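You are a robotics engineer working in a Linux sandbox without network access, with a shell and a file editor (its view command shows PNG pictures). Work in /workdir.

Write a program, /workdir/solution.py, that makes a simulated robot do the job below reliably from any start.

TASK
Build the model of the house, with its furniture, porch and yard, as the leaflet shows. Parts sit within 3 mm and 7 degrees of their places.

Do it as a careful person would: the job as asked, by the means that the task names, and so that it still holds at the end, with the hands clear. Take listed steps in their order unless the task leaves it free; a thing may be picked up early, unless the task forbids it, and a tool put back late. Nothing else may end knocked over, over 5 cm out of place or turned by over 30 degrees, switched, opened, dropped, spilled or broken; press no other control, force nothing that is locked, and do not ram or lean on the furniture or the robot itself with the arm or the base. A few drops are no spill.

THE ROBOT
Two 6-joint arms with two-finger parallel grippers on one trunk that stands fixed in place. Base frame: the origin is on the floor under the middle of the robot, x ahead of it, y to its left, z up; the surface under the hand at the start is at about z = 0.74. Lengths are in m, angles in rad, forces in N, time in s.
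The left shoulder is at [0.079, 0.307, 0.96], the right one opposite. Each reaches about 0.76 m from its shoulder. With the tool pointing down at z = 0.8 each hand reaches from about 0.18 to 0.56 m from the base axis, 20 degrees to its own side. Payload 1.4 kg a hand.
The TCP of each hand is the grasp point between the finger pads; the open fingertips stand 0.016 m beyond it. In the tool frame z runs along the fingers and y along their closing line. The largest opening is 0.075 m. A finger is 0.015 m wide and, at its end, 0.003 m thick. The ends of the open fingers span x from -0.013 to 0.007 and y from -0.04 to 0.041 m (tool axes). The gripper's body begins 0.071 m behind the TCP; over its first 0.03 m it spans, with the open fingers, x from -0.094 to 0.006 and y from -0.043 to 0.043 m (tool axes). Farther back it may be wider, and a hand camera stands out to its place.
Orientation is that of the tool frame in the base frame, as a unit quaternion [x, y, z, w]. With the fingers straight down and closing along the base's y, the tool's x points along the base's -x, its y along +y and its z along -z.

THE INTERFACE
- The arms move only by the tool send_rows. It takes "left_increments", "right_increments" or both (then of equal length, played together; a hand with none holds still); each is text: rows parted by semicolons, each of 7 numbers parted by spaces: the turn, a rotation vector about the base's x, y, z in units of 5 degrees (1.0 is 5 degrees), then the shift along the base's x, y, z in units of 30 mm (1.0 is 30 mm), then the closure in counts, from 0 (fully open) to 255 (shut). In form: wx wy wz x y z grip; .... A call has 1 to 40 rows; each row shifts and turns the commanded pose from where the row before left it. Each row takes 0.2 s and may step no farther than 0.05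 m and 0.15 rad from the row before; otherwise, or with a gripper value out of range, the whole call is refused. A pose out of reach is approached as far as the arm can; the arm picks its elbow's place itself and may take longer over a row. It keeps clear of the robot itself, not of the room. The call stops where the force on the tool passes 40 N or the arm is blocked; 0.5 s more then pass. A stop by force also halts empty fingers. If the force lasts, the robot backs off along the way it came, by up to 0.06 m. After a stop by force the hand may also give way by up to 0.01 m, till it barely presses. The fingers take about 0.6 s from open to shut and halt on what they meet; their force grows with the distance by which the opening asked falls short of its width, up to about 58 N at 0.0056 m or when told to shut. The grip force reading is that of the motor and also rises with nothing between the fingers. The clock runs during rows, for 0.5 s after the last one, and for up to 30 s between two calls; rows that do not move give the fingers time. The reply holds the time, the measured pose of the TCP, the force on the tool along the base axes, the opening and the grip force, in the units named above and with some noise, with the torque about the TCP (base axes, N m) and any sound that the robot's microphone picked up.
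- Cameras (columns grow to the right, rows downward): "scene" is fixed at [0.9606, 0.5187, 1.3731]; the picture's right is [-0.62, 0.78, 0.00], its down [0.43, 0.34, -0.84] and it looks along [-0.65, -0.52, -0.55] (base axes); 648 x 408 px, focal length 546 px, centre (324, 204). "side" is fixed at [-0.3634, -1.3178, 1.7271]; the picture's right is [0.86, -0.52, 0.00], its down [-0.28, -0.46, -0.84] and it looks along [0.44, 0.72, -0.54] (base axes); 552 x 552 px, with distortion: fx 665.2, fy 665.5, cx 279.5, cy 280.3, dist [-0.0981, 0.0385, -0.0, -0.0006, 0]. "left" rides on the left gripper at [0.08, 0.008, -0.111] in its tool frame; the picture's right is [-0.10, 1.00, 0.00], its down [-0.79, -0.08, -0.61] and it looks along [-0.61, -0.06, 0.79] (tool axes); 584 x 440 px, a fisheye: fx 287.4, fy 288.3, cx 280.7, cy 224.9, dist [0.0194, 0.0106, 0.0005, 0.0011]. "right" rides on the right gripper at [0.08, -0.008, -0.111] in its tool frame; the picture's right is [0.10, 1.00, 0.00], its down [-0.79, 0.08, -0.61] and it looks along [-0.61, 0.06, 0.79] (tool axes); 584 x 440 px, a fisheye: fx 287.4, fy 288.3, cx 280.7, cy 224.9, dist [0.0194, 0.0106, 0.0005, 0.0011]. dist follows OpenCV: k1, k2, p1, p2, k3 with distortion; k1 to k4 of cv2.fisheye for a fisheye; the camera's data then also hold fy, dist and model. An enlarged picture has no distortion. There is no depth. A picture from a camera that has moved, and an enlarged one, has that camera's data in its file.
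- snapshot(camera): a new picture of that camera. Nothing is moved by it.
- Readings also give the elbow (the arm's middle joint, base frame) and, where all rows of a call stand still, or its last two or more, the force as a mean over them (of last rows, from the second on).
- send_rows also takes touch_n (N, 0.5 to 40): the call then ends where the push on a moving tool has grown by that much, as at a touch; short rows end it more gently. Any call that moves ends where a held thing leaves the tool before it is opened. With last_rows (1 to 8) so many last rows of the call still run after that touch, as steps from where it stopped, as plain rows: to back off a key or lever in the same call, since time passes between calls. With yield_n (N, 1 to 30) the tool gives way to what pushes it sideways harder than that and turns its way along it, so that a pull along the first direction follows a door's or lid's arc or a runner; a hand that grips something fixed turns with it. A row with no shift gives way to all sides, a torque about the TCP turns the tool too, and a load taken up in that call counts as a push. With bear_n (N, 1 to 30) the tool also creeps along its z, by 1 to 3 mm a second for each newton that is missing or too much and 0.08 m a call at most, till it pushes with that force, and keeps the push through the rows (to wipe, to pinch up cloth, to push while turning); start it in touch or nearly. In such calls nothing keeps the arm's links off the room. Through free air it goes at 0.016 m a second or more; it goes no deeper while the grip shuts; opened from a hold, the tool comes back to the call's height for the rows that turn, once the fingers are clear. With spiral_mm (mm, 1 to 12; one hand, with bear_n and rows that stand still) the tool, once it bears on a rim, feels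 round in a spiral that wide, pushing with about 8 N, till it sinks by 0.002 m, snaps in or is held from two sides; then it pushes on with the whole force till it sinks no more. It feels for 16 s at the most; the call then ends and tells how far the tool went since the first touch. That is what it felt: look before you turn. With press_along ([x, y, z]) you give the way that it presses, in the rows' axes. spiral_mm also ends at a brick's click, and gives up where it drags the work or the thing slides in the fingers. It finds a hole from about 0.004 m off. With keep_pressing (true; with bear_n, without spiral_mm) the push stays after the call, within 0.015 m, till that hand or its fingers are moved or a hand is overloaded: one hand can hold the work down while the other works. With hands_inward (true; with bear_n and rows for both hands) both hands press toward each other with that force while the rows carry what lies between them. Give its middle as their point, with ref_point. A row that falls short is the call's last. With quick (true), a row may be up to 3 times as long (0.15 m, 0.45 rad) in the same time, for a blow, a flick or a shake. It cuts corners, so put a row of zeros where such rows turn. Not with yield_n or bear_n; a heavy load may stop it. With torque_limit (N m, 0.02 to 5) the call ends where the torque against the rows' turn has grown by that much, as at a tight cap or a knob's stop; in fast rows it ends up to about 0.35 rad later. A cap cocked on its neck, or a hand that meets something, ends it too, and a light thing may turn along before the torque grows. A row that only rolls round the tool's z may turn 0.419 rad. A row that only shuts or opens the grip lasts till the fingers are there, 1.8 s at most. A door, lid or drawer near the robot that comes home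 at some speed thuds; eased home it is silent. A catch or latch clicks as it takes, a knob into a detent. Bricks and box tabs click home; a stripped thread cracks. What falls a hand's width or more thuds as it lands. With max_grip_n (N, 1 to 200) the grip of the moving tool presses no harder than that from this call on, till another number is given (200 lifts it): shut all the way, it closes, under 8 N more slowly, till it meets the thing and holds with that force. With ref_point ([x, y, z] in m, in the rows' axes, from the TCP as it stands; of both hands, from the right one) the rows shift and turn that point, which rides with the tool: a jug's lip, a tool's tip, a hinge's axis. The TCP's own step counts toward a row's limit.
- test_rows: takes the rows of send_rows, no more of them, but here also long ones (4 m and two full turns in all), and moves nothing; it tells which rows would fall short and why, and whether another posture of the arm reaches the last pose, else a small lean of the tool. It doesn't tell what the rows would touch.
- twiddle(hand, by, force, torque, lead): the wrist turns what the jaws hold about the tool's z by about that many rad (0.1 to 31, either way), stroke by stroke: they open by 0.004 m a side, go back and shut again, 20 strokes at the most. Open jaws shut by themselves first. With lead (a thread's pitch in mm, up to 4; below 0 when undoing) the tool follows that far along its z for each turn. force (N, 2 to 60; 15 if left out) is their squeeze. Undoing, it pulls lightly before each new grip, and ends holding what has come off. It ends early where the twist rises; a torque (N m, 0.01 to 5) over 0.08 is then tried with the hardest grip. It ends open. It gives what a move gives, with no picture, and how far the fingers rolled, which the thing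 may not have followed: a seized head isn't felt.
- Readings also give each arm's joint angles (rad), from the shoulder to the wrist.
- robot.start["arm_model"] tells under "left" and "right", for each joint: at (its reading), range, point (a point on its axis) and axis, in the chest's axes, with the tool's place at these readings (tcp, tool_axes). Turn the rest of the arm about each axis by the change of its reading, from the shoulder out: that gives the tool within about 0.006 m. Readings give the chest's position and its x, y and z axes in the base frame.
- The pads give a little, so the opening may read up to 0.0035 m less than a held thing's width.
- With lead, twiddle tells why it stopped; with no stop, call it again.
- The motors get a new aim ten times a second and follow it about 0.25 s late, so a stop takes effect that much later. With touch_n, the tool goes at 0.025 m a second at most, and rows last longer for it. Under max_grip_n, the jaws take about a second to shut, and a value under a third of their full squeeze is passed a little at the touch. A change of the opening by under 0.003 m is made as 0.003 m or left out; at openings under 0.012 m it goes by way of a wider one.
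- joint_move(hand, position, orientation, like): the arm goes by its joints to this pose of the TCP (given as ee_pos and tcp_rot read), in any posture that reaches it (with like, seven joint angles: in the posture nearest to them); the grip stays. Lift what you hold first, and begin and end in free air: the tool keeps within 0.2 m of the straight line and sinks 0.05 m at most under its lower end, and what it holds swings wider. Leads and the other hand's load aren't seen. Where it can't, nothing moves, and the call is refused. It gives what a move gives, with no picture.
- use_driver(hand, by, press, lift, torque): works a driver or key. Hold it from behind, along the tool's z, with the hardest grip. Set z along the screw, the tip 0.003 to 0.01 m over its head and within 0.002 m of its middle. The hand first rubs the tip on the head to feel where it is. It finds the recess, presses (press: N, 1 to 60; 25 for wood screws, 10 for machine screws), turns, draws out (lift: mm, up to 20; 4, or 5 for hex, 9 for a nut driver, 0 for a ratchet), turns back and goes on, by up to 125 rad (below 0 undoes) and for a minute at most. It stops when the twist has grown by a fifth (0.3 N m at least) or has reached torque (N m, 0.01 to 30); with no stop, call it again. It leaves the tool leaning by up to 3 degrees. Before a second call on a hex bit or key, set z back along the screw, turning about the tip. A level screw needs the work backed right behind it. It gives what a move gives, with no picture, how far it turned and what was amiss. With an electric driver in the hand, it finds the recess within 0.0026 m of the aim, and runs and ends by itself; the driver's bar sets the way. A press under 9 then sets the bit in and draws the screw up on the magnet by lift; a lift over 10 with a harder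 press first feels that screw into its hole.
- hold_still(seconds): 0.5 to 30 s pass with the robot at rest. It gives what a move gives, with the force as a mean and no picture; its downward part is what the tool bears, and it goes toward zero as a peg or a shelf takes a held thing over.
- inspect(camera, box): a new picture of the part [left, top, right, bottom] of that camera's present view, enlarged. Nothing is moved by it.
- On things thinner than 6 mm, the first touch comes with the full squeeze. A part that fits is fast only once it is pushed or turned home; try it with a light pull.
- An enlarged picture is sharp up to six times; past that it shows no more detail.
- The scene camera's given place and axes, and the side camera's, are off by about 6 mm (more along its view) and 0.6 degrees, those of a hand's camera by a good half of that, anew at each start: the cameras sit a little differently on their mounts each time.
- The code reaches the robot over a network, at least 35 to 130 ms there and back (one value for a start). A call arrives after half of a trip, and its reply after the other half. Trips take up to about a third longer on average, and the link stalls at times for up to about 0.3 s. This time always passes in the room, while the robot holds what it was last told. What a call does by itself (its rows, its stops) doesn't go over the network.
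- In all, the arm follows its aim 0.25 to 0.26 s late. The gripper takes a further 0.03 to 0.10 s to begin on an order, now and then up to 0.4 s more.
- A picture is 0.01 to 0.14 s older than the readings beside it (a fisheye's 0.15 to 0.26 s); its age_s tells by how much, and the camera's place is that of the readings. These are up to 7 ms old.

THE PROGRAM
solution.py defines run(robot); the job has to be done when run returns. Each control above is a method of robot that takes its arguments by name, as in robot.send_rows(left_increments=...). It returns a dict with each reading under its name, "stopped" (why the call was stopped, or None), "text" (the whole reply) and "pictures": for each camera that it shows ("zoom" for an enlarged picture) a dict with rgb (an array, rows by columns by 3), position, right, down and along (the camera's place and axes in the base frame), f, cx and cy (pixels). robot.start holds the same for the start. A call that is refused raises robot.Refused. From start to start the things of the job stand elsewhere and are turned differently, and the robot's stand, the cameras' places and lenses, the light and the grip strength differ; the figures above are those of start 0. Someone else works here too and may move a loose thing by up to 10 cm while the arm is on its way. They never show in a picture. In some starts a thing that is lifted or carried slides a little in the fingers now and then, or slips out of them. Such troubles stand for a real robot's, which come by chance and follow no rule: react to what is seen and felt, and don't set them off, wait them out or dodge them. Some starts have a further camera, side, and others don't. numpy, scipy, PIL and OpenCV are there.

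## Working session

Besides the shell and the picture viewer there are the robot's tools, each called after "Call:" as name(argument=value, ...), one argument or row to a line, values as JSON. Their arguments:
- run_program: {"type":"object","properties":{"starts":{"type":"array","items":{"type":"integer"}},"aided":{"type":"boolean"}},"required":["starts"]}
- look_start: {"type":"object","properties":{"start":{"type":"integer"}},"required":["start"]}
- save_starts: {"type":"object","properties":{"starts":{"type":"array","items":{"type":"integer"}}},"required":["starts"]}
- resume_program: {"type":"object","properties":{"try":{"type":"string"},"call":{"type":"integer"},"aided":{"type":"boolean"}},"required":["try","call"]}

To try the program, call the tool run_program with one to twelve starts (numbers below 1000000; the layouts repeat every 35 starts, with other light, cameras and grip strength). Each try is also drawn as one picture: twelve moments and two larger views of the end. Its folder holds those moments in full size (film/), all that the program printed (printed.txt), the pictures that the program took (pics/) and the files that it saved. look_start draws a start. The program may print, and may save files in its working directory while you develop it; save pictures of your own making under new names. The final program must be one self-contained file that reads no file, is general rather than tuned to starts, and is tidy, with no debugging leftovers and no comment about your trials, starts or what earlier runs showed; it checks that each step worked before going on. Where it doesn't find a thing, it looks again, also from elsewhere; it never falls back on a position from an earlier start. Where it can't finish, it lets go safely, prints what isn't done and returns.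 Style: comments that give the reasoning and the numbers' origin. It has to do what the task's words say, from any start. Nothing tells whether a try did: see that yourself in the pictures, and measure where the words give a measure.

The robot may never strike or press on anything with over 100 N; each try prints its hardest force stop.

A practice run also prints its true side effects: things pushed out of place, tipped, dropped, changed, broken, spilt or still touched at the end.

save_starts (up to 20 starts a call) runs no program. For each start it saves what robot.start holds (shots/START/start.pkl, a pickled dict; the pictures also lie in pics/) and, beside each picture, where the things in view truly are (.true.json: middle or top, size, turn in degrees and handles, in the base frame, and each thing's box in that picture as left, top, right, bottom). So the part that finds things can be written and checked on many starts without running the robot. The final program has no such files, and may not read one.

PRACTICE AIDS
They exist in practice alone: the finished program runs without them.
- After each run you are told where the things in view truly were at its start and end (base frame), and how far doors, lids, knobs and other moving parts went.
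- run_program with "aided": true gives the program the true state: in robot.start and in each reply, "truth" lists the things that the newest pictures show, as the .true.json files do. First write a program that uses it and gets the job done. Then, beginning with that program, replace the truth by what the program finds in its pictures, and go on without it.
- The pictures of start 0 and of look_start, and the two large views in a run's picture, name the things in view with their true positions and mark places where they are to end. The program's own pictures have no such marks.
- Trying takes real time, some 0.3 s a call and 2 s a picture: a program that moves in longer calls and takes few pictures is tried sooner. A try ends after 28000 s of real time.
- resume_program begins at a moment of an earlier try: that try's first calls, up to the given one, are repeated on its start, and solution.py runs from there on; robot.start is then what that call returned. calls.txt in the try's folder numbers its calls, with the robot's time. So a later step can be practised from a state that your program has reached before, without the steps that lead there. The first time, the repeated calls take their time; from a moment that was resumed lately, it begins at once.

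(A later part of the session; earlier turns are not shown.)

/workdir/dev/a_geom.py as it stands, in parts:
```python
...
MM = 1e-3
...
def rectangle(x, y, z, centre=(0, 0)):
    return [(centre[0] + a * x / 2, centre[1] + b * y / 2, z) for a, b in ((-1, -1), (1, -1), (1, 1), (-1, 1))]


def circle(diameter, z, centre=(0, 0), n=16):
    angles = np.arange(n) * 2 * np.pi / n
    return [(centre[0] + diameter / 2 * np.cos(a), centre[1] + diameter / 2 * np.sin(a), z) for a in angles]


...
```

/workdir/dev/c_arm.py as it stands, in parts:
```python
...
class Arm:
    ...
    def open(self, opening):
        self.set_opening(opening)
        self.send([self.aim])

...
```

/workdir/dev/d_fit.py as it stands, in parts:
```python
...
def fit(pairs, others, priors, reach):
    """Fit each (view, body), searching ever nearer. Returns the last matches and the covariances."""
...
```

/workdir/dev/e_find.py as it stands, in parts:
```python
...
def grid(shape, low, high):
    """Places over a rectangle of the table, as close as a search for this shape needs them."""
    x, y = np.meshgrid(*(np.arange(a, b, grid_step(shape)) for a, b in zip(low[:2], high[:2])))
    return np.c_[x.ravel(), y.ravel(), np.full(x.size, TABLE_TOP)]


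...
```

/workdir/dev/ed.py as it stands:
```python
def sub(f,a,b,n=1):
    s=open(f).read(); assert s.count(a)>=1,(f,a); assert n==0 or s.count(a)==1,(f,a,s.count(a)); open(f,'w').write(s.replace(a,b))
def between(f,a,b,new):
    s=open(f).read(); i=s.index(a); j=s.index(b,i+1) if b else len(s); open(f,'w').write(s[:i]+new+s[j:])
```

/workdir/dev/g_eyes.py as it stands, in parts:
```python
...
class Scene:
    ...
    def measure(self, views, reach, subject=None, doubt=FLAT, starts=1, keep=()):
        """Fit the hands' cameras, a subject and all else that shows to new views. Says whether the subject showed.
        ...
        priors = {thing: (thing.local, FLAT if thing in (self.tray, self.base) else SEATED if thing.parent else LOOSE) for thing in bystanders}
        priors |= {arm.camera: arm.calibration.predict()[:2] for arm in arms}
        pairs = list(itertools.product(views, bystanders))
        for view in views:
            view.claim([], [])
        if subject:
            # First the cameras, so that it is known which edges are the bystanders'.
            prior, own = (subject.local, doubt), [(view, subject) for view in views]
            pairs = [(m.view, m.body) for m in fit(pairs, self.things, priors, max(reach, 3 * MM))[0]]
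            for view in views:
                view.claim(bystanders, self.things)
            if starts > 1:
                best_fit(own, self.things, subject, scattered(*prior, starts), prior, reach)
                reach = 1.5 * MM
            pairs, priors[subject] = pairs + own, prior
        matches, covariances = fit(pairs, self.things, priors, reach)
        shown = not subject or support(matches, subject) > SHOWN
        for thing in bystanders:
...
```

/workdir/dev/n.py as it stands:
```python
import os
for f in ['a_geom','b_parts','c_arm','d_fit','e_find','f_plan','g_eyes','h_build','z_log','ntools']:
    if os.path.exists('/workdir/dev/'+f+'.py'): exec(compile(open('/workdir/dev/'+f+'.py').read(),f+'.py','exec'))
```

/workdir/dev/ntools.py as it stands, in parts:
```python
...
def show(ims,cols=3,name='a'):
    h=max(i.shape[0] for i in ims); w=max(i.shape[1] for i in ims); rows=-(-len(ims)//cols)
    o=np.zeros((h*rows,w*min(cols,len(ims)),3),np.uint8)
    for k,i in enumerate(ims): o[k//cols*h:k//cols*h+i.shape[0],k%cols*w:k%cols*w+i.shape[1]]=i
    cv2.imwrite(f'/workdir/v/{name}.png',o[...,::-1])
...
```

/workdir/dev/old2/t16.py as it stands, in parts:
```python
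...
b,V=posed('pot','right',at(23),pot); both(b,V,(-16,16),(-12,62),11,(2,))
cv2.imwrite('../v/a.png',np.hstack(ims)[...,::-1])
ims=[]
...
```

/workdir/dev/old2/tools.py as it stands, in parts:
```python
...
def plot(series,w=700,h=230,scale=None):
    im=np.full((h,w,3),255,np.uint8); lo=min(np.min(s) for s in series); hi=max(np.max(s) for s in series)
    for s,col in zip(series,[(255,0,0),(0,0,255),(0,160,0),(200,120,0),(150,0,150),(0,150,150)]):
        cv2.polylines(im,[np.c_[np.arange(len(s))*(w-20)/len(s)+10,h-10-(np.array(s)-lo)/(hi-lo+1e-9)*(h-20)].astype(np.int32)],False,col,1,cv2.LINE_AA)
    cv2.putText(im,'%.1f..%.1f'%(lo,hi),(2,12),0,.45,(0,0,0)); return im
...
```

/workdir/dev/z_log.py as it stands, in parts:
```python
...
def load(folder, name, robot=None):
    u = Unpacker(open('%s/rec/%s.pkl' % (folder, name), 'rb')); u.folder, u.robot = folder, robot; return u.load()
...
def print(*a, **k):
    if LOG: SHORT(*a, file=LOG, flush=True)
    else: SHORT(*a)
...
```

Call:
run_program(
  starts=[0,5,6,9],
)

```text
start 0: the program ran to its end; ended at 404 s after 117 calls; force stops 0; side effects: none; picture: runs/022_start0/film.png
truly, at the start (base frame, m): model lawn base middle [0.345, -0.031, 0.76], turned -94.0 degrees; brick doorway wall middle [0.245, 0.2, 0.788], turned -90.0 degrees; long brick wall middle [0.335, 0.2, 0.788], turned -90.0 degrees; short brick wall middle [0.44, 0.135, 0.788], turned 0.0 degrees; short brick wall middle [0.44, 0.225, 0.788], turned 0.0 degrees; long blue wall middle [0.2, 0.2, 0.788], turned -90.0 degrees; long blue wall middle [0.29, 0.2, 0.788], turned -90.0 degrees; short blue wall middle [0.44, 0.18, 0.788], turned 0.0 degrees; short blue wall middle [0.44, 0.27, 0.788], turned 0.0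 degrees; tiny dining table middle [0.215, 0.335, 0.764], turned -90.0 degrees; tiny sofa middle [0.314, 0.432, 0.755], turned 177.0 degrees; tiny bed middle [0.295, 0.365, 0.764], turned 99.0 degrees; porch column middle [0.47, -0.44, 0.785], turned -90.0 degrees; porch column middle [0.26, -0.44, 0.785], turned -90.0 degrees; porch roof middle [0.432, 0.313, 0.761], turned -170.0 degrees; model tree middle [0.315, -0.44, 0.786], turned -90.0 degrees
truly, at the end (base frame, m): model lawn base middle [0.345, -0.031, 0.76], turned -94.0 degrees; brick doorway wall middle [0.245, 0.2, 0.788], turned -90.0 degrees; long brick wall middle [0.335, 0.2, 0.788], turned -90.0 degrees; short brick wall middle [0.44, 0.135, 0.788], turned 0.0 degrees; short brick wall middle [0.44, 0.225, 0.788], turned 0.0 degrees; long blue wall middle [0.2, 0.2, 0.788], turned -90.0 degrees; long blue wall middle [0.29, 0.2, 0.788], turned -90.0 degrees; short blue wall middle [0.44, 0.18, 0.788], turned 0.0 degrees; short blue wall middle [0.44, 0.27, 0.788], turned 0.0 degrees; tiny dining table middle [0.215, 0.335, 0.764], turned -90.0 degrees; tiny sofa middle [0.314, 0.432, 0.755], turned 177.0 degrees; tiny bed middle [0.295, 0.365, 0.764], turned 99.0 degrees; porch column middle [0.47, -0.44, 0.785], turned -90.0 degrees; porch column middle [0.26, -0.44, 0.785], turned -90.0 degrees; porch roof middle [0.432, 0.313, 0.761], turned -170.0 degrees; model tree middle [0.315, -0.44, 0.786], turned -90.0 degrees
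seated 0 worst [0 0] confirms 0
time 231 calls 117

start 5: the program ran to its end; ended at 369 s after 112 calls; force stops 0; side effects: none; picture: runs/022_start5/film.png
truly, at the start (base frame, m): model lawn base middle [0.395, -0.1, 0.76], turned -90.0 degrees; brick doorway wall middle [0.295, 0.15, 0.788], turned -90.0 degrees; long brick wall middle [0.385, 0.15, 0.788], turned -90.0 degrees; short brick wall middle [0.49, 0.085, 0.788], turned 0.0 degrees; short brick wall middle [0.49, 0.175, 0.788], turned 0.0 degrees; long blue wall middle [0.25, 0.15, 0.788], turned -90.0 degrees; long blue wall middle [0.34, 0.15, 0.788], turned -90.0 degrees; short blue wall middle [0.49, 0.13, 0.788], turned 0.0 degrees; short blue wall middle [0.49, 0.22, 0.788], turned 0.0 degrees; tiny dining table middle [0.265, 0.285, 0.764], turned -90.0 degrees; tiny sofa middle [0.485, 0.39, 0.755], turned -159.0 degrees; tiny bed middle [0.377, 0.385, 0.755], turned -26.0 degrees; porch column middle [0.52, -0.49, 0.785], turned -90.0 degrees; porch column middle [0.31, -0.49, 0.785], turned -90.0 degrees; porch roof middle [0.593, 0.269, 0.757], turned -121.0 degrees; model tree middle [0.373, -0.432, 0.782], turned 1.0 degrees
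truly, at the end (base frame, m): model lawn base middle [0.395, -0.1, 0.76], turned -90.0 degrees; brick doorway wall middle [0.295, 0.15, 0.788], turned -90.0 degrees; long brick wall middle [0.385, 0.15, 0.788], turned -90.0 degrees; short brick wall middle [0.49, 0.085, 0.788], turned 0.0 degrees; short brick wall middle [0.49, 0.175, 0.788], turned 0.0 degrees; long blue wall middle [0.25, 0.15, 0.788], turned -90.0 degrees; long blue wall middle [0.34, 0.15, 0.788], turned -90.0 degrees; short blue wall middle [0.49, 0.13, 0.788], turned 0.0 degrees; short blue wall middle [0.49, 0.22, 0.788], turned 0.0 degrees; tiny dining table middle [0.265, 0.285, 0.764], turned -90.0 degrees; tiny sofa middle [0.485, 0.39, 0.755], turned -159.0 degrees; tiny bed middle [0.377, 0.385, 0.755], turned -26.0 degrees; porch column middle [0.52, -0.49, 0.785], turned -90.0 degrees; porch column middle [0.31, -0.49, 0.785], turned -90.0 degrees; porch roof middle [0.593, 0.269, 0.757], turned -121.0 degrees; model tree middle [0.373, -0.432, 0.782], turned 1.0 degrees
seated 0 worst [0 0] confirms 0
time 217 calls 112

start 6: the program ran to its end; ended at 401 s after 117 calls; force stops 0; side effects: none; picture: runs/022_start6/film.png
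truly, at the start (base frame, m): model lawn base middle [0.359, -0.015, 0.76], turned -12.0 degrees; brick doorway wall middle [0.245, 0.2, 0.788], turned -90.0 degrees; long brick wall middle [0.335, 0.2, 0.788], turned -90.0 degrees; short brick wall middle [0.44, 0.135, 0.788], turned 0.0 degrees; short brick wall middle [0.44, 0.225, 0.788], turned 0.0 degrees; long blue wall middle [0.2, 0.2, 0.788], turned -90.0 degrees; long blue wall middle [0.29, 0.2, 0.788], turned -90.0 degrees; short blue wall middle [0.44, 0.18, 0.788], turned 0.0 degrees; short blue wall middle [0.44, 0.27, 0.788], turned 0.0 degrees; tiny dining table middle [0.241, 0.398, 0.764], turned -111.0 degrees; tiny sofa middle [0.491, 0.435, 0.755], turned 27.0 degrees; tiny bed middle [0.403, 0.306, 0.764], turned 85.0 degrees; porch column middle [0.47, -0.44, 0.785], turned -90.0 degrees; porch column middle [0.26, -0.44, 0.785], turned -90.0 degrees; porch roof middle [0.402, 0.38, 0.761], turned -43.0 degrees; model tree middle [0.315, -0.44, 0.786], turned -90.0 degrees
truly, at the end (base frame, m): model lawn base middle [0.359, -0.015, 0.76], turned -12.0 degrees; brick doorway wall middle [0.245, 0.2, 0.788], turned -90.0 degrees; long brick wall middle [0.335, 0.2, 0.788], turned -90.0 degrees; short brick wall middle [0.44, 0.135, 0.788], turned 0.0 degrees; short brick wall middle [0.44, 0.225, 0.788], turned 0.0 degrees; long blue wall middle [0.2, 0.2, 0.788], turned -90.0 degrees; long blue wall middle [0.29, 0.2, 0.788], turned -90.0 degrees; short blue wall middle [0.44, 0.18, 0.788], turned 0.0 degrees; short blue wall middle [0.44, 0.27, 0.788], turned 0.0 degrees; tiny dining table middle [0.241, 0.398, 0.764], turned -111.0 degrees; tiny sofa middle [0.491, 0.435, 0.755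], turned 27.0 degrees; tiny bed middle [0.403, 0.306, 0.764], turned 85.0 degrees; porch column middle [0.47, -0.44, 0.785], turned -90.0 degrees; porch column middle [0.26, -0.44, 0.785], turned -90.0 degrees; porch roof middle [0.402, 0.38, 0.761], turned -43.0 degrees; model tree middle [0.315, -0.44, 0.786], turned -90.0 degrees
seated 0 worst [0 0] confirms 0
time 239 calls 117

start 9: the program ran to its end; ended at 440 s after 130 calls; force stops 0; side effects: none; picture: runs/022_start9/film.png
truly, at the start (base frame, m): model lawn base middle [0.395, -0.1, 0.76], turned -90.0 degrees; brick doorway wall middle [0.295, 0.15, 0.788], turned -90.0 degrees; long brick wall middle [0.385, 0.15, 0.788], turned -90.0 degrees; short brick wall middle [0.49, 0.085, 0.788], turned 0.0 degrees; short brick wall middle [0.49, 0.175, 0.788], turned 0.0 degrees; long blue wall middle [0.25, 0.15, 0.788], turned -90.0 degrees; long blue wall middle [0.34, 0.15, 0.788], turned -90.0 degrees; short blue wall middle [0.49, 0.13, 0.788], turned 0.0 degrees; short blue wall middle [0.49, 0.22, 0.788], turned 0.0 degrees; tiny dining table middle [0.285, 0.342, 0.764], turned -171.0 degrees; tiny sofa middle [0.417, 0.294, 0.764], turned 104.0 degrees; tiny bed middle [0.465, 0.383, 0.755], turned 100.0 degrees; porch column middle [0.52, -0.49, 0.785], turned -90.0 degrees; porch column middle [0.31, -0.49, 0.785], turned -90.0 degrees; porch roof middle [0.349, 0.367, 0.758], turned -100.0 degrees; model tree middle [0.373, -0.38, 0.782], turned -163.0 degrees
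truly, at the end (base frame, m): model lawn base middle [0.395, -0.1, 0.76], turned -90.0 degrees; brick doorway wall middle [0.295, 0.15, 0.788], turned -90.0 degrees; long brick wall middle [0.385, 0.15, 0.788], turned -90.0 degrees; short brick wall middle [0.49, 0.085, 0.788], turned 0.0 degrees; short brick wall middle [0.49, 0.175, 0.788], turned 0.0 degrees; long blue wall middle [0.25, 0.15, 0.788], turned -90.0 degrees; long blue wall middle [0.34, 0.15, 0.788], turned -90.0 degrees; short blue wall middle [0.49, 0.13, 0.788], turned 0.0 degrees; short blue wall middle [0.49, 0.22, 0.788], turned 0.0 degrees; tiny dining table middle [0.285, 0.342, 0.764], turned -171.0 degrees; tiny sofa middle [0.417, 0.294, 0.764], turned 104.0 degrees; tiny bed middle [0.465, 0.383, 0.755], turned 100.0 degrees; porch column middle [0.52, -0.49, 0.785], turned -90.0 degrees; porch column middle [0.31, -0.49, 0.785], turned -90.0 degrees; porch roof middle [0.349, 0.367, 0.758], turned -100.0 degrees; model tree middle [0.373, -0.38, 0.782], turned -163.0 degrees
seated 0 worst [0 0] confirms 0
time 247 calls 130
```

```bash
cd /workdir/dev; tail -n 25 ../runs/022_start0/log.txt | cut -c1-180; cat ../runs/022_start0/printed.txt | head
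```

```text
   travel left 1 2.9s [ 0.3  0.3 -0.1 -1.1  0.9  1.1]
  base search 0.60 (349.0 -40.2 774.2 yaw -89.5 lean 3.0)
  m42 c101 p[49] FAILED 0.0s lawn_base 0.39/415 | cam[ 0.1 -0.6 -0.3 -3.7 -0.9 -1.6] lawn_base[ 0.  0.  0.  0. -0.  0.]
   travel left 1 2.2s [ 0.   0.4  0.  -1.6 -0.7 -0.8]
  base search 0.35 (350.7 -38.6 771.5 yaw -89.2 lean 1.2)
  m43 c103 p[50] FAILED 0.0s lawn_base 0.37/398 | cam[ 0.   1.   0.4  3.  -3.1  1.8] lawn_base[-0. -0. -0. -0.  0. -0.]
   travel left 1 2.7s [-0.2 -0.8  0.5  0.6 -0.3  1.8]
  base search 0.35 (356.2 -39.0 783.6 yaw -89.4 lean 3.7)
  m44 c105 p[51] FAILED 0.0s lawn_base 0.35/454 | cam[ 1.8  0.3  0.1  0.8 -7.4  7.8] lawn_base[-0. -0. -0. -0.  0. -0.]
   travel left 2 3.2s [ 0.3  0.4  0.2  0.3  0.6 -1.5]
  base search 0.42 (354.3 -31.0 776.3 yaw -84.0 lean 7.4)
  m45 c108 p[52] FAILED 0.0s lawn_base 0.34/445 | cam[-0.1  1.6  0.2  2.6  1.5  8.2] lawn_base[-0. -0.  0. -0. -0. -0.]
   travel left 2 2.8s [ 0.  -0.1 -0.1 -0.6 -0.8 -0.5]
  base search 0.38 (357.9 -40.8 783.1 yaw -89.4 lean 3.1)
  m46 c111 p[53] FAILED 0.0s lawn_base 0.35/410 | cam[ 1.7 -0.4 -1.6  2.7 -7.7  7. ] lawn_base[-0. -0.  0. -0.  0. -0.]
   travel left 1 3.3s [-0.4 -0.2  0.2  0.3  0.3  0.5]
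  base search 0.59 (353.2 -35.0 766.9 yaw -89.5 lean 1.2)
  m47 c113 p[54] FAILED 0.0s lawn_base 0.22/389 | cam[-0.  -0.3  0.8 -4.4  1.  -0.4] lawn_base[ 0.  0. -0.  0.  0.  0.]
   travel left 1 1.6s [-0.   0.2 -0.2  0.4 -0.3 -0.8]
  base search 0.60 (349.5 -32.3 764.4 yaw -90.0 lean 1.6)
  m48 c115 p[55] FAILED 0.0s lawn_base 0.32/384 | cam[ 1.4 -1.3 -1.7 -1.9 -2.8  8.5] lawn_base[-0.  0.  0. -0. -0. -0.]
Looking round: the left hand cannot see the lawn base.
Not in place: sofa, table, doorway wall, long brick wall, short brick wall, short brick wall, column, column, porch roof, sign, tree, tree, upper floor, bed, long blue wall, long b
seated 0 worst [0 0] confirms 0
time 231 calls 117
seated 0 worst [0 0] confirms 0
time 231 calls 117
```

```bash
cd /workdir/dev; python3 - <<'E'
from ed import *
sub('g_eyes.py',"""            pairs = [(m.view, m.body) for m in fit(pairs, self.things, priors, max(reach, 3 * MM))[0]]
""","""            pairs = pairs and [(m.view, m.body) for m in fit(pairs, self.things, priors, max(reach, 3 * MM))[0]]
""")
E
cat > t1.py <<'E'
exec(open('n.py').read())
F=glob.glob('/workdir/runs/%s*'%sys.argv[1])[0]
for n in sys.argv[2:]:
    sc,a=load(F,'m%03d'%int(n)); sc.measure(*a)
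E
OMP_NUM_THREADS=1 python3 t1.py 022_start0 1 2 3 42 | cut -c1-150;  OMP_NUM_THREADS=1 python3 t1.py 020_start6 30 40 45 50 55 60 65 70| cut -c1-170; ./mk
```

```text
  m1 c0 p[-1] ok 0.0s lawn_base 0.81/374 | cam[ 0.2   0.4  -3.78  1.01 -4.94  4.02] lawn_base[-0. -0.  0. -0. -0. -0.]
  m2 c0 p[-1] ok 0.0s lawn_base 0.81/419 | cam[ 2.6   2.64 -3.45 -1.66 -4.24  3.56] lawn_base[-0. -0.  0. -0.  0. -0.]
  m3 c0 p[-1] ok 0.0s lawn_base 0.81/360 | cam[  1.43   1.73  -4.13  -1.65 -16.93  -2.31] lawn_base[-0. -0.  0. -0.  0. -0.]
  m4 c0 p[-1] ok 0.0s lawn_base 0.81/414 | cam[ 2.36  1.82 -4.01  1.39 -3.25  4.93] lawn_base[-0. -0.  0. -0.  0. -0.]
  m1 c0 p[-1] ok 0.2s lawn_base 0.72/84 roof 0.28/282 | cam[-0.07 -0.03 -0.09  0.81  0.51 -0.65]
  m2 c0 p[-1, -1] ok 0.5s lawn_base 0.85/988 sofa 0.77/628 | cam[ 0.04  0.06  0.   -0.27  0.05 -0.37] cam[ 0.02 -0.02  0.03  0.07  0.04  0.  ] sofa[ 0.03  0.    0.03  0.1
  m3 c0 p[-1, -1] ok 0.5s lawn_base 0.84/913 table 0.82/580 | cam[ 0.15 -0.11 -0.11  0.01 -0.05 -0.04] cam[ 0.02 -0.01  0.02  0.14 -0.18 -0.06] table[ 0.   -0.01 -0.05  0
  m4 c0 p[-1, -1] ok 0.8s lawn_base 0.81/820 roof 0.42/167 doorway_w 0.81/731 | cam[-0.11  0.07  0.04  0.17 -0.18 -0.22] cam[-0.01 -0.05 -0.03 -0.09  0.2  -0.  ] doorway_
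  m5 c0 p[-1] ok 0.5s lawn_base 0.73/88 long_bric 0.73/138 | cam[-0.05  0.13 -0.03 -0.13  0.   -0.32] long_bric[ 0.2   0.33 -0.05 -0.05 -0.08  0.49]
  m6 c0 p[-1] ok 0.5s lawn_base 0.79/193 short_bri 0.76/142 | cam[-0.02  0.02  0.15  0.47 -0.2  -0.53] short_bri[-0.15 -0.08  0.02 -0.05  0.18  0.29]
  m7 c0 p[-1, -1] ok 0.7s lawn_base 0.78/428 short_bri 0.75/427 | cam[ 0.02 -0.11  0.    0.07 -0.03 -0.49] cam[ 0.04 -0.01 -0.02 -0.02 -0.09  0.05] short_bri[ 0.26 -0.15 
  m8 c0 p[-1, -1] ok 0.7s lawn_base 0.79/793 short_bri 0.79/646 | cam[-0.07  0.1  -0.04  0.12  0.34 -0.04] cam[ 0.01 -0.    0.02  0.05 -0.2  -0.26] short_bri[-0.01  0.12 
```

Call:
run_program(
  starts=[0,5,6,9],
)

```text
start 0: the program ran to its end; ended at 2559 s after 1089 calls; force stops 0; side effects: none; picture: runs/023_start0/film.png
truly, at the start (base frame, m): model lawn base middle [0.345, -0.031, 0.76], turned -94.0 degrees; brick doorway wall middle [0.245, 0.2, 0.788], turned -90.0 degrees; long brick wall middle [0.335, 0.2, 0.788], turned -90.0 degrees; short brick wall middle [0.44, 0.135, 0.788], turned 0.0 degrees; short brick wall middle [0.44, 0.225, 0.788], turned 0.0 degrees; long blue wall middle [0.2, 0.2, 0.788], turned -90.0 degrees; long blue wall middle [0.29, 0.2, 0.788], turned -90.0 degrees; short blue wall middle [0.44, 0.18, 0.788], turned 0.0 degrees; short blue wall middle [0.44, 0.27, 0.788], turned 0.0 degrees; tiny dining table middle [0.215, 0.335, 0.764], turned -90.0 degrees; tiny sofa middle [0.314, 0.432, 0.755], turned 177.0 degrees; tiny bed middle [0.295, 0.365, 0.764], turned 99.0 degrees; porch column middle [0.47, -0.44, 0.785], turned -90.0 degrees; porch column middle [0.26, -0.44, 0.785], turned -90.0 degrees; porch roof middle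 [0.432, 0.313, 0.761], turned -170.0 degrees; model tree middle [0.315, -0.44, 0.786], turned -90.0 degrees
truly, at the end (base frame, m): model lawn base middle [0.345, -0.031, 0.76], turned -94.0 degrees; brick doorway wall middle [0.321, -0.03, 0.798], turned -94.0 degrees; long brick wall middle [0.425, -0.037, 0.798], turned -94.0 degrees; short brick wall middle [0.369, -0.105, 0.798], turned -4.0 degrees; short brick wall middle [0.378, 0.039, 0.798], turned -4.0 degrees; long blue wall middle [0.2, 0.2, 0.788], turned -90.0 degrees; long blue wall middle [0.29, 0.2, 0.788], turned -90.0 degrees; short blue wall middle [0.44, 0.18, 0.788], turned 0.0 degrees; short blue wall middle [0.44, 0.27, 0.788], turned 0.0 degrees; tiny dining table middle [0.371, -0.065, 0.778], turned -94.0 degrees; tiny sofa middle [0.387, -0.006, 0.778], turned -94.0 degrees; tiny bed middle [0.226, -0.306, 0.774], turned -125.0 degrees; porch column middle [0.292, -0.046, 0.795], turned -4.0 degrees; porch column middle [0.295, -0.009, 0.795], turned 86.0 degrees; porch roof middle [0.294, -0.027, 0.833], turned 86.0 degrees; model tree middle [0.286, 0.073, 0.796], turned 66.0 degrees
TROUBLE c129 step 1 the sofa did not go in
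TROUBLE c195 step 2 the table did not go in
TROUBLE c246 step 4 the right arm has no free way
TROUBLE c246 step 4 the right arm has no free way
TROUBLE c246 step 4 the right arm has no free way
TROUBLE c276 step 4 the long brick wall did not go in
TROUBLE c366 step 6 the short brick wall did not go in
TROUBLE c648 step 8 no grasp brings the column to its place
TROUBLE c664 step 8 no grasp brings the column to its place
TROUBLE c664 step 8 no grasp brings the column to its place
TROUBLE c684 step 8 no grasp brings the column to its place
TROUBLE c692 step 8 no grasp brings the column to its place
TROUBLE c897 step 14 the bed does not show before the right hand
TROUBLE c967 step 13 the bed does not sit well
TROUBLE c1032 step 13 the bed needs another grasp
TROUBLE c1041 step 13 the right arm has no free way
TROUBLE c1041 step 13 the right arm has no free way
TROUBLE c1041 step 13 the right arm has no free way
TROUBLE c1041 step 13 the right arm has no free way
TROUBLE c1041 step 13 the right arm has no free way
TROUBLE c1069 step 13 the right arm has no free way
TROUBLE c1069 step 13 the right arm has no free way
TROUBLE c1069 step 13 the right arm has no free way
TROUBLE c1069 step 13 the right arm has no free way
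TROUBLE c1069 step 13 the right arm has no free way
TROUBLE c1069 step 13 the right arm has no free way
TROUBLE c1069 step 13 the right arm has no free way
TROUBLE c1069 step 13 the right arm has no free way
TROUBLE c1069 step 13 the right arm has no free way
seated 12 worst [1.4 3.2] confirms 17
time 2085 calls 1089

start 5: the program ran to its end; ended at 1301 s after 505 calls; force stops 0; side effects: none; picture: runs/023_start5/film.png
truly, at the start (base frame, m): model lawn base middle [0.395, -0.1, 0.76], turned -90.0 degrees; brick doorway wall middle [0.295, 0.15, 0.788], turned -90.0 degrees; long brick wall middle [0.385, 0.15, 0.788], turned -90.0 degrees; short brick wall middle [0.49, 0.085, 0.788], turned 0.0 degrees; short brick wall middle [0.49, 0.175, 0.788], turned 0.0 degrees; long blue wall middle [0.25, 0.15, 0.788], turned -90.0 degrees; long blue wall middle [0.34, 0.15, 0.788], turned -90.0 degrees; short blue wall middle [0.49, 0.13, 0.788], turned 0.0 degrees; short blue wall middle [0.49, 0.22, 0.788], turned 0.0 degrees; tiny dining table middle [0.265, 0.285, 0.764], turned -90.0 degrees; tiny sofa middle [0.485, 0.39, 0.755], turned -159.0 degrees; tiny bed middle [0.377, 0.385, 0.755], turned -26.0 degrees; porch column middle [0.52, -0.49, 0.785], turned -90.0 degrees; porch column middle [0.31, -0.49, 0.785], turned -90.0 degrees; porch roof middle [0.593, 0.269, 0.757], turned -121.0 degrees; model tree middle [0.373, -0.432, 0.782], turned 1.0 degrees
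truly, at the end (base frame, m): model lawn base middle [0.395, -0.1, 0.76], turned -90.0 degrees; brick doorway wall middle [0.371, -0.1, 0.798], turned -90.0 degrees; long brick wall middle [0.475, -0.1, 0.798], turned -90.0 degrees; short brick wall middle [0.423, -0.172, 0.798], turned 0.0 degrees; short brick wall middle [0.423, -0.028, 0.798], turned 0.0 degrees; long blue wall middle [0.25, 0.15, 0.788], turned -90.0 degrees; long blue wall middle [0.34, 0.15, 0.788], turned -90.0 degrees; short blue wall middle [0.49, 0.13, 0.788], turned 0.0 degrees; short blue wall middle [0.49, 0.084, 0.788], turned 0.0 degrees; tiny dining table middle [0.423, -0.132, 0.778], turned -90.0 degrees; tiny sofa middle [0.435, -0.072, 0.778], turned -89.0 degrees; tiny bed middle [0.377, 0.385, 0.755], turned -26.0 degrees; porch column middle [0.343, -0.119, 0.795], turned -1.0 degrees; porch column middle [0.343, -0.081, 0.795], turned -1.0 degrees; porch roof middle [0.593, 0.269, 0.757], turned -121.0 degrees; model tree middle [0.373, -0.432, 0.782], turned 1.0 degrees
TROUBLE c262 step 5 the short brick wall did not go in
TROUBLE c276 step 5 the short brick wall did not go in
TROUBLE c438 step 9 no grasp brings the porch roof to its place
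TROUBLE c443 step 9 no grasp brings the porch roof to its place
TROUBLE c447 step 9 no grasp brings the porch roof to its place
TROUBLE c451 step 9 no grasp brings the porch roof to its place
TROUBLE c455 step 9 no grasp brings the porch roof to its place
TROUBLE c459 step 9 no grasp brings the porch roof to its place
TROUBLE c463 step 9 no grasp brings the porch roof to its place
TROUBLE c467 step 9 no grasp brings the porch roof to its place
TROUBLE c471 step 9 no grasp brings the porch roof to its place
TROUBLE c475 step 9 no grasp brings the porch roof to its place
TROUBLE c479 step 9 no grasp brings the porch roof to its place
TROUBLE c483 step 9 no grasp brings the porch roof to its place
TROUBLE c487 step 9 no grasp brings the porch roof to its place
TROUBLE c491 step 9 no grasp brings the porch roof to its place
TROUBLE c495 step 9 no grasp brings the porch roof to its place
TROUBLE c499 step 9 no grasp brings the porch roof to its place
TROUBLE c503 step 9 no grasp brings the porch roof to its place
seated 8 worst [1.6 2.4] confirms 25
time 1073 calls 505

start 6: the program ran to its end; ended at 6142 s after 1720 calls; force stops 0; side effects: none; picture: runs/023_start6/film.png
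truly, at the start (base frame, m): model lawn base middle [0.359, -0.015, 0.76], turned -12.0 degrees; brick doorway wall middle [0.245, 0.2, 0.788], turned -90.0 degrees; long brick wall middle [0.335, 0.2, 0.788], turned -90.0 degrees; short brick wall middle [0.44, 0.135, 0.788], turned 0.0 degrees; short brick wall middle [0.44, 0.225, 0.788], turned 0.0 degrees; long blue wall middle [0.2, 0.2, 0.788], turned -90.0 degrees; long blue wall middle [0.29, 0.2, 0.788], turned -90.0 degrees; short blue wall middle [0.44, 0.18, 0.788], turned 0.0 degrees; short blue wall middle [0.44, 0.27, 0.788], turned 0.0 degrees; tiny dining table middle [0.241, 0.398, 0.764], turned -111.0 degrees; tiny sofa middle [0.491, 0.435, 0.755], turned 27.0 degrees; tiny bed middle [0.403, 0.306, 0.764], turned 85.0 degrees; porch column middle [0.47, -0.44, 0.785], turned -90.0 degrees; porch column middle [0.26, -0.44, 0.785], turned -90.0 degrees; porch roof middle [0.402, 0.38, 0.761], turned -43.0 degrees; model tree middle [0.315, -0.44, 0.786], turned -90.0 degrees
truly, at the end (base frame, m): model lawn base middle [0.353, -0.031, 0.76], turned -14.0 degrees; brick doorway wall middle [0.347, -0.054, 0.798], turned -14.0 degrees; long brick wall middle [0.372, 0.051, 0.798], turned -14.0 degrees; short brick wall middle [0.429, -0.021, 0.798], turned -104.0 degrees; short brick wall middle [0.31, 0.01, 0.791], turned -91.0 degrees; long blue wall middle [0.2, 0.2, 0.788], turned -90.0 degrees; long blue wall middle [0.29, 0.2, 0.788], turned -90.0 degrees; short blue wall middle [0.44, 0.18, 0.788], turned 0.0 degrees; short blue wall middle [0.44, 0.27, 0.788], turned 0.0 degrees; tiny dining table middle [0.39, -0.011, 0.778], turned 166.0 degrees; tiny sofa middle [0.335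, 0.015, 0.778], turned -14.0 degrees; tiny bed middle [0.403, 0.306, 0.764], turned 85.0 degrees; porch column middle [0.358, -0.09, 0.796], turned -14.0 degrees; porch column middle [0.447, 0.386, 0.754], turned 26.0 degrees; porch roof middle [0.246, 0.008, 0.783], turned 71.0 degrees; model tree middle [0.237, -0.077, 0.797], turned -131.0 degrees
TROUBLE c200 step 4 the long brick wall did not go in
TROUBLE c216 step 4 the long brick wall did not go in
TROUBLE c245 step 4 the long brick wall did not go in
TROUBLE c260 step 4 the long brick wall did not go in
TROUBLE c587 step 7 things are not as they were round the place of the column
TROUBLE c733 step 1 not found: sofa
TROUBLE c807 step 1 not found: sofa
TROUBLE c873 step 1 not found: sofa
TROUBLE c940 step 1 not found: sofa
TROUBLE c1007 step 1 not found: sofa
TROUBLE c1072 step 1 not found: sofa
TROUBLE c1136 step 1 not found: sofa
TROUBLE c1200 step 1 not found: sofa
TROUBLE c1258 step 1 not found: sofa
TROUBLE c1318 step 1 not found: sofa
TROUBLE c1389 step 1 not found: sofa
TROUBLE c1448 step 1 not found: sofa
TROUBLE c1513 step 1 not found: sofa
TROUBLE c1584 step 1 not found: sofa
TROUBLE c1653 step 1 not found: sofa
TROUBLE c1713 step 1 not found: sofa
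seated 2 worst [0.9 1.7] confirms 93
time 5167 calls 1720

start 9: the program ran to its end; ended at 4341 s after 1656 calls; force stops 0; side effects: none; picture: runs/023_start9/film.png
truly, at the start (base frame, m): model lawn base middle [0.395, -0.1, 0.76], turned -90.0 degrees; brick doorway wall middle [0.295, 0.15, 0.788], turned -90.0 degrees; long brick wall middle [0.385, 0.15, 0.788], turned -90.0 degrees; short brick wall middle [0.49, 0.085, 0.788], turned 0.0 degrees; short brick wall middle [0.49, 0.175, 0.788], turned 0.0 degrees; long blue wall middle [0.25, 0.15, 0.788], turned -90.0 degrees; long blue wall middle [0.34, 0.15, 0.788], turned -90.0 degrees; short blue wall middle [0.49, 0.13, 0.788], turned 0.0 degrees; short blue wall middle [0.49, 0.22, 0.788], turned 0.0 degrees; tiny dining table middle [0.285, 0.342, 0.764], turned -171.0 degrees; tiny sofa middle [0.417, 0.294, 0.764], turned 104.0 degrees; tiny bed middle [0.465, 0.383, 0.755], turned 100.0 degrees; porch column middle [0.52, -0.49, 0.785], turned -90.0 degrees; porch column middle [0.31, -0.49, 0.785], turned -90.0 degrees; porch roof middle [0.349, 0.367, 0.758], turned -100.0 degrees; model tree middle [0.373, -0.38, 0.782], turned -163.0 degrees
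truly, at the end (base frame, m): model lawn base middle [0.389, -0.104, 0.76], turned -87.0 degrees; brick doorway wall middle [0.221, -0.397, 0.784], turned -46.0 degrees; long brick wall middle [0.473, -0.1, 0.798], turned -87.0 degrees; short brick wall middle [0.427, -0.196, 0.779], turned 19.0 degrees; short brick wall middle [0.414, -0.031, 0.798], turned 3.0 degrees; long blue wall middle [0.34, 0.151, 0.788], turned -90.0 degrees; long blue wall middle [0.294, 0.151, 0.788], turned -90.0 degrees; short blue wall middle [0.491, 0.131, 0.788], turned 0.0 degrees; short blue wall middle [0.49, 0.22, 0.788], turned 0.0 degrees; tiny dining table middle [0.419, -0.135, 0.778], turned 93.0 degrees; tiny sofa middle [0.428, -0.074, 0.778], turned -87.0 degrees; tiny bed middle [0.399, -0.001, 0.786], turned 106.0 degrees; porch column middle [0.333, -0.126, 0.797], turned 3.0 degrees; porch column middle [0.33, -0.088, 0.797], turned -177.0 degrees; porch roof middle [0.36, -0.108, 0.783], turned 96.0 degrees; model tree middle [0.318, -0.007, 0.796], turned -166.0 degrees
TROUBLE c325 step 6 the short brick wall did not go in
TROUBLE c337 step 6 the short brick wall did not go in
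TROUBLE c603 step 7 things are not as they were round the place of the column
TROUBLE c629 step 7 things are not as they were round the place of the column
TROUBLE c685 step 9 no grasp brings the porch roof to its place
TROUBLE c721 step 9 the porch roof does not sit well
TROUBLE c747 step 9 the porch roof did not go in
TROUBLE c914 step 14 the bed did not go in
TROUBLE c1034 step 17 the short blue wall did not go in
TROUBLE c1058 step 13 the short blue wall did not go in
TROUBLE c1176 step 13 the bed does not sit well
TROUBLE c1186 step 13 the upper floor does not show before the right hand
TROUBLE c1328 step 3 not found: short brick wall
TROUBLE c1430 step 3 not found: short brick wall, column
TROUBLE c1478 step 3 things are not as they were round the place of the doorway wall
TROUBLE c1637 step 3 not found: long brick wall
TROUBLE c1651 step 3 no grasp brings the doorway wall to its place
TROUBLE c1651 step 3 no grasp brings the doorway wall to its place
TROUBLE c1651 step 3 no grasp brings the doorway wall to its place
TROUBLE c1651 step 3 no grasp brings the doorway wall to its place
TROUBLE c1651 step 3 no grasp brings the doorway wall to its place
TROUBLE c1651 step 3 no grasp brings the doorway wall to its place
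TROUBLE c1651 step 3 no grasp brings the doorway wall to its place
TROUBLE c1651 step 3 no grasp brings the doorway wall to its place
TROUBLE c1651 step 3 no grasp brings the doorway wall to its place
seated 6 worst [1.1 3. ] confirms 54
time 3354 calls 1656
```

```bash
cd /workdir/dev; ./lg 023_start0 105 132 | head -60
```

```text
   glide c106 19 [0 -0.2 0.2 1.9 0.8 -0.3] lead [-3 -11 2 6 -1 -5] F [2 1 -2]
STEP c106 t275
 PUT c106 left sofa seat (380.2 -20.8 771.1 yaw -93.4 lean 0.0) lean 0
   travel left 4 13.5s [0.2 0 0.3 -1 -1.5 -1.6]
   travel right 2 8.0s [0.5 -0.2 0 0 -1 0.1]
  m39 c114 p[47, 48] ok 1.2s lawn_base 0.83/736 sofa 0.75/586 | cam[0.1 0.2 -0.1 0 0.2 -0.8] cam[0.1 0.1 0 0.2 0.4 -0.6] sofa[1.3 -0.5 1 0.2 0 -1.6]
     rel [0.4 -1.1 -0.8 0.8 -1 22.8]
   glide c115 11 [-0.2 -0.4 -0.1 1.1 -0.9 2.9] lead [-1 5 0 3 2 -2] F [-1 2 0]
   fix c116 3 [-0.3 0 0 0.3 -0.6 1.5] lead [0 7 5 1 -2 -2] F [0 0 1]
  m40 c118 p[49, 50] ok 0.4s lawn_base 0.84/686 sofa 0.75/636 | cam[0 0 0 0 -0.3 -0.5] cam[0 0 0 0 0.2 -0.2] sofa[0.2 0.1 0 -0.2 -0.1 0.5]
     rel [0 -0.4 0 1 0.7 12 ]
   fix c119 1 [0.4 0.5 0.1 -1.1 2.5 -2.1] lead [5 2 3 0 5 -1] F [-8 5 1]
   fix c120 3 [-0.3 -0.6 0 2.7 -2.3 0.5] lead [0 -11 5 -6 2 -1] F [1 -1 0]
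   fix c121 3 [0.1 0.3 0 -1.7 1 -0.1] lead [0 -6 3 5 -3 -3] F [0 -1 -1]
   fix c122 2 [-0.2 -0.1 0 0.9 -1.3 1.6] lead [-1 3 5 -1 2 -4] F [-2 1 1]
  m41 c124 p[51, 52] ok 0.4s lawn_base 0.84/701 sofa 0.75/634 | cam[0 0 0 0.1 -0.1 -0.3] cam[0 0 0 -0.1 0 0 ] sofa[0.2 0.1 0 0 0 0.1]
     rel [0.1 -0.4 0 1.5 1.1 12.7]
   fix c125 2 [0.2 0 0 -0.2 0.5 -0.8] lead [-2 -3 9 -8 2 -5] F [1 0 0]
   glide c126 13 [0 0.1 0 -1.1 0.5 8.2] lead [-2 18 14 -29 -6 -5] F [2 -1 5]
  m42 c128 p[53, 54] ok 0.3s lawn_base 0.83/639 sofa 0.75/683 | cam[0 0.1 0 -0.1 0.3 0.4] cam[0 0 0 0.1 0.1 -0.2] sofa[-0.4 0.8 -0.2 0.3 0.2 -0.1]
     rel [-1.1 0.4 0.1 -1.1 -1.8 6.5]
   glide c129 22 [0.2 0.3 0 -0.4 1 -9.3] lead [1 -7 -6 3 3 -6] F [-4 4 -1]
TROUBLE c129 step 1 the sofa did not go in
STEP c129 t317
 PUT c129 left sofa seat (379.8 -21.3 771.1 yaw -93.4 lean 0.0) lean 1
   travel left 1 1.0s [-0.3 -0.1 0.2 3.3 -0.7 1.1]
   travel right 1 1.0s [-0.8 0.2 -0.1 -0.8 -1 -1.8]
```

View /workdir/runs/023_start0/film.png

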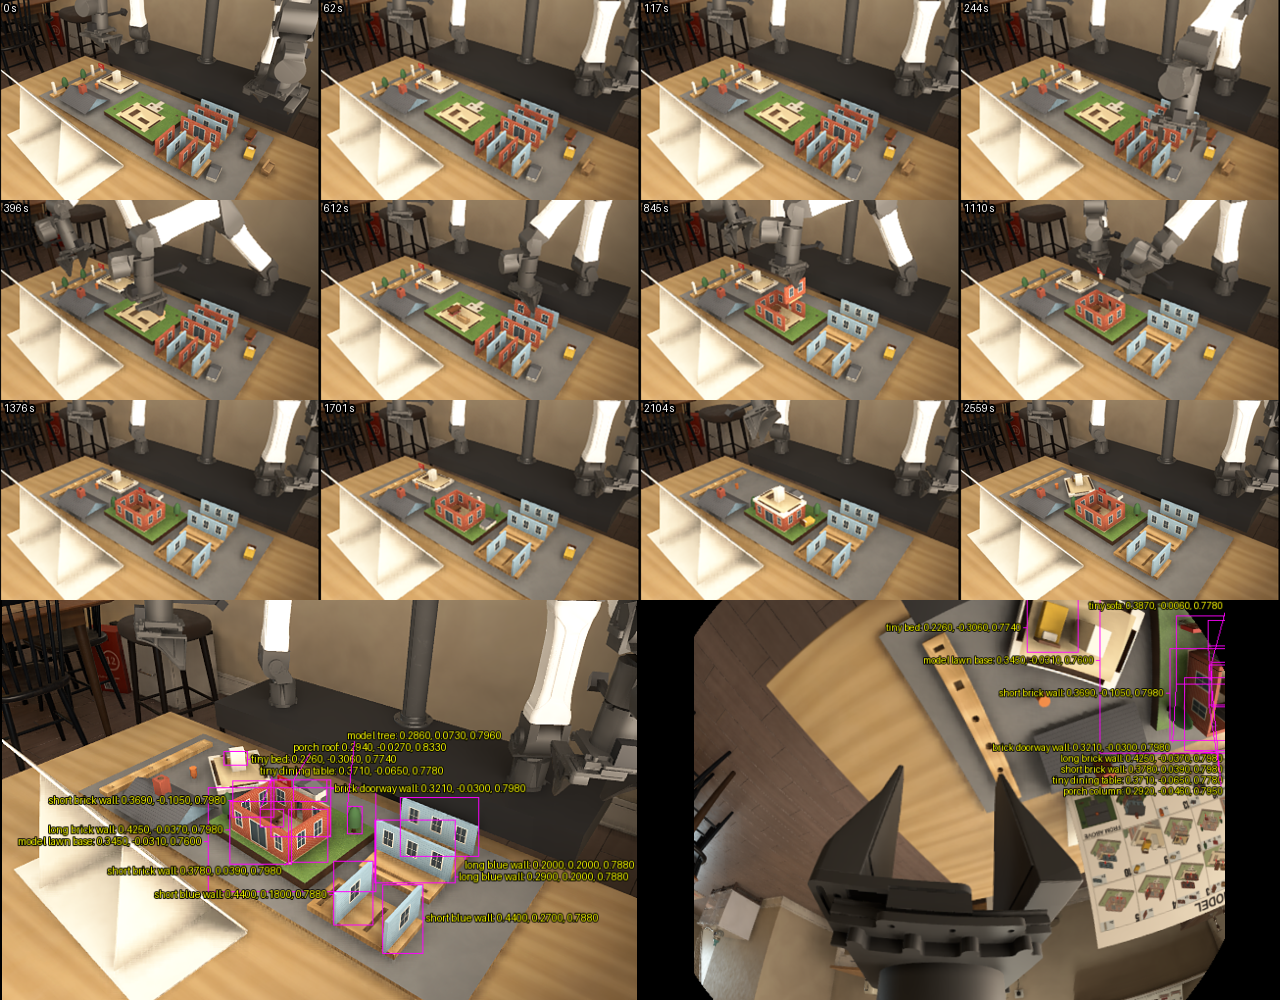

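```bash
cd /workdir/dev; cat > j1.py <<'E'
exec(open('n.py').read())
import matplotlib; matplotlib.use('Agg'); import matplotlib.pyplot as plt
fig,ax=plt.subplots(4,6,figsize=(18,11))
for r,(F,arm) in enumerate((('023_start0','left'),('023_start0','right'),('023_start9','left'),('023_start9','right'))):
    moves,sends=pickle.load(open('../runs/%s/rec/moves.pkl'%F,'rb'))
    S=[s for s in sends if s[0]==arm]; D=[]
    for a,b in zip(S,S[1:]):
        if len(b[1])==1 and np.abs(b[1][-1]-a[1][-1]).max()>1e-5: D.append((b[1][-1]-a[1][-1],b[2]-a[2],a[1][-1]-a[2]))
    D=np.array(D)*1e3
    for j in range(6):
        ax[r,j].scatter(D[:,0,j],D[:,1,j],c=D[:,2,j]-np.median(D[:,2,j]),s=8,cmap='coolwarm',vmin=-8,vmax=8); ax[r,j].set_xlim(-30,30); ax[r,j].set_ylim(-30,30); ax[r,j].plot([-30,30],[-30,30],'k',lw=.5); ax[r,j].grid()
    print(F,arm,len(D))
plt.tight_layout(); plt.savefig('../v/a.png',dpi=75)
E
OMP_NUM_THREADS=1 python3 j1.py
```

```text
Traceback (most recent call last):
  File "/workdir/dev/j1.py", line 2, in <module>
    import matplotlib; matplotlib.use('Agg'); import matplotlib.pyplot as plt
    ^^^^^^^^^^^^^^^^^
ModuleNotFoundError: No module named 'matplotlib'
```

```bash
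cd /workdir/dev; cat >> ntools.py <<'E'
def plot(x,y,c=None,xr=(-30,30),yr=(-30,30),size=230,title='',step=10,line=False):
    im=np.full((size,size,3),255,np.uint8); X_=lambda v:int((v-xr[0])/(xr[1]-xr[0])*size); Y_=lambda v:int((yr[1]-v)/(yr[1]-yr[0])*size)
    for g in np.arange(-100,100)*step: cv2.line(im,(X_(g),0),(X_(g),size),(120,)*3 if g==0 else (225,)*3); cv2.line(im,(0,Y_(g)),(size,Y_(g)),(120,)*3 if g==0 else (225,)*3)
    if line: cv2.line(im,(X_(-99),Y_(-99)),(X_(99),Y_(99)),(0,160,0))
    for i in range(len(x)):
        t=0 if c is None else float(np.clip(c[i],-1,1)); cv2.circle(im,(X_(x[i]),Y_(y[i])),1,(int(255*max(t,0)),0,int(255*max(-t,0))),-1)
    cv2.rectangle(im,(0,0),(size-1,size-1),(0,0,0)); cv2.putText(im,title,(3,12),0,.4,(0,0,0)); return im
E
cat > j1.py <<'E'
exec(open('n.py').read())
ims=[]
for r,(F,arm) in enumerate((('023_start0','left'),('023_start0','right'),('023_start9','left'),('023_start9','right'))):
    moves,sends=pickle.load(open('../runs/%s/rec/moves.pkl'%F,'rb'))
    S=[s for s in sends if s[0]==arm]; D=[]
    for a,b in zip(S,S[1:]):
        if len(b[1])==1 and np.abs(b[1][-1]-a[1][-1]).max()>1e-5: D.append((b[1][-1]-a[1][-1],b[2]-a[2],a[1][-1]-a[2]))
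    D=np.array(D)*1e3
    for j in range(6): ims.append(plot(D[:,0,j],D[:,1,j],(D[:,2,j]-np.median(D[:,2,j]))/6,title='%s %s j%d'%(F[-1],arm,j),line=True))
show(ims,6)
E
OMP_NUM_THREADS=1 python3 j1.py
```

```text
(no output)
```

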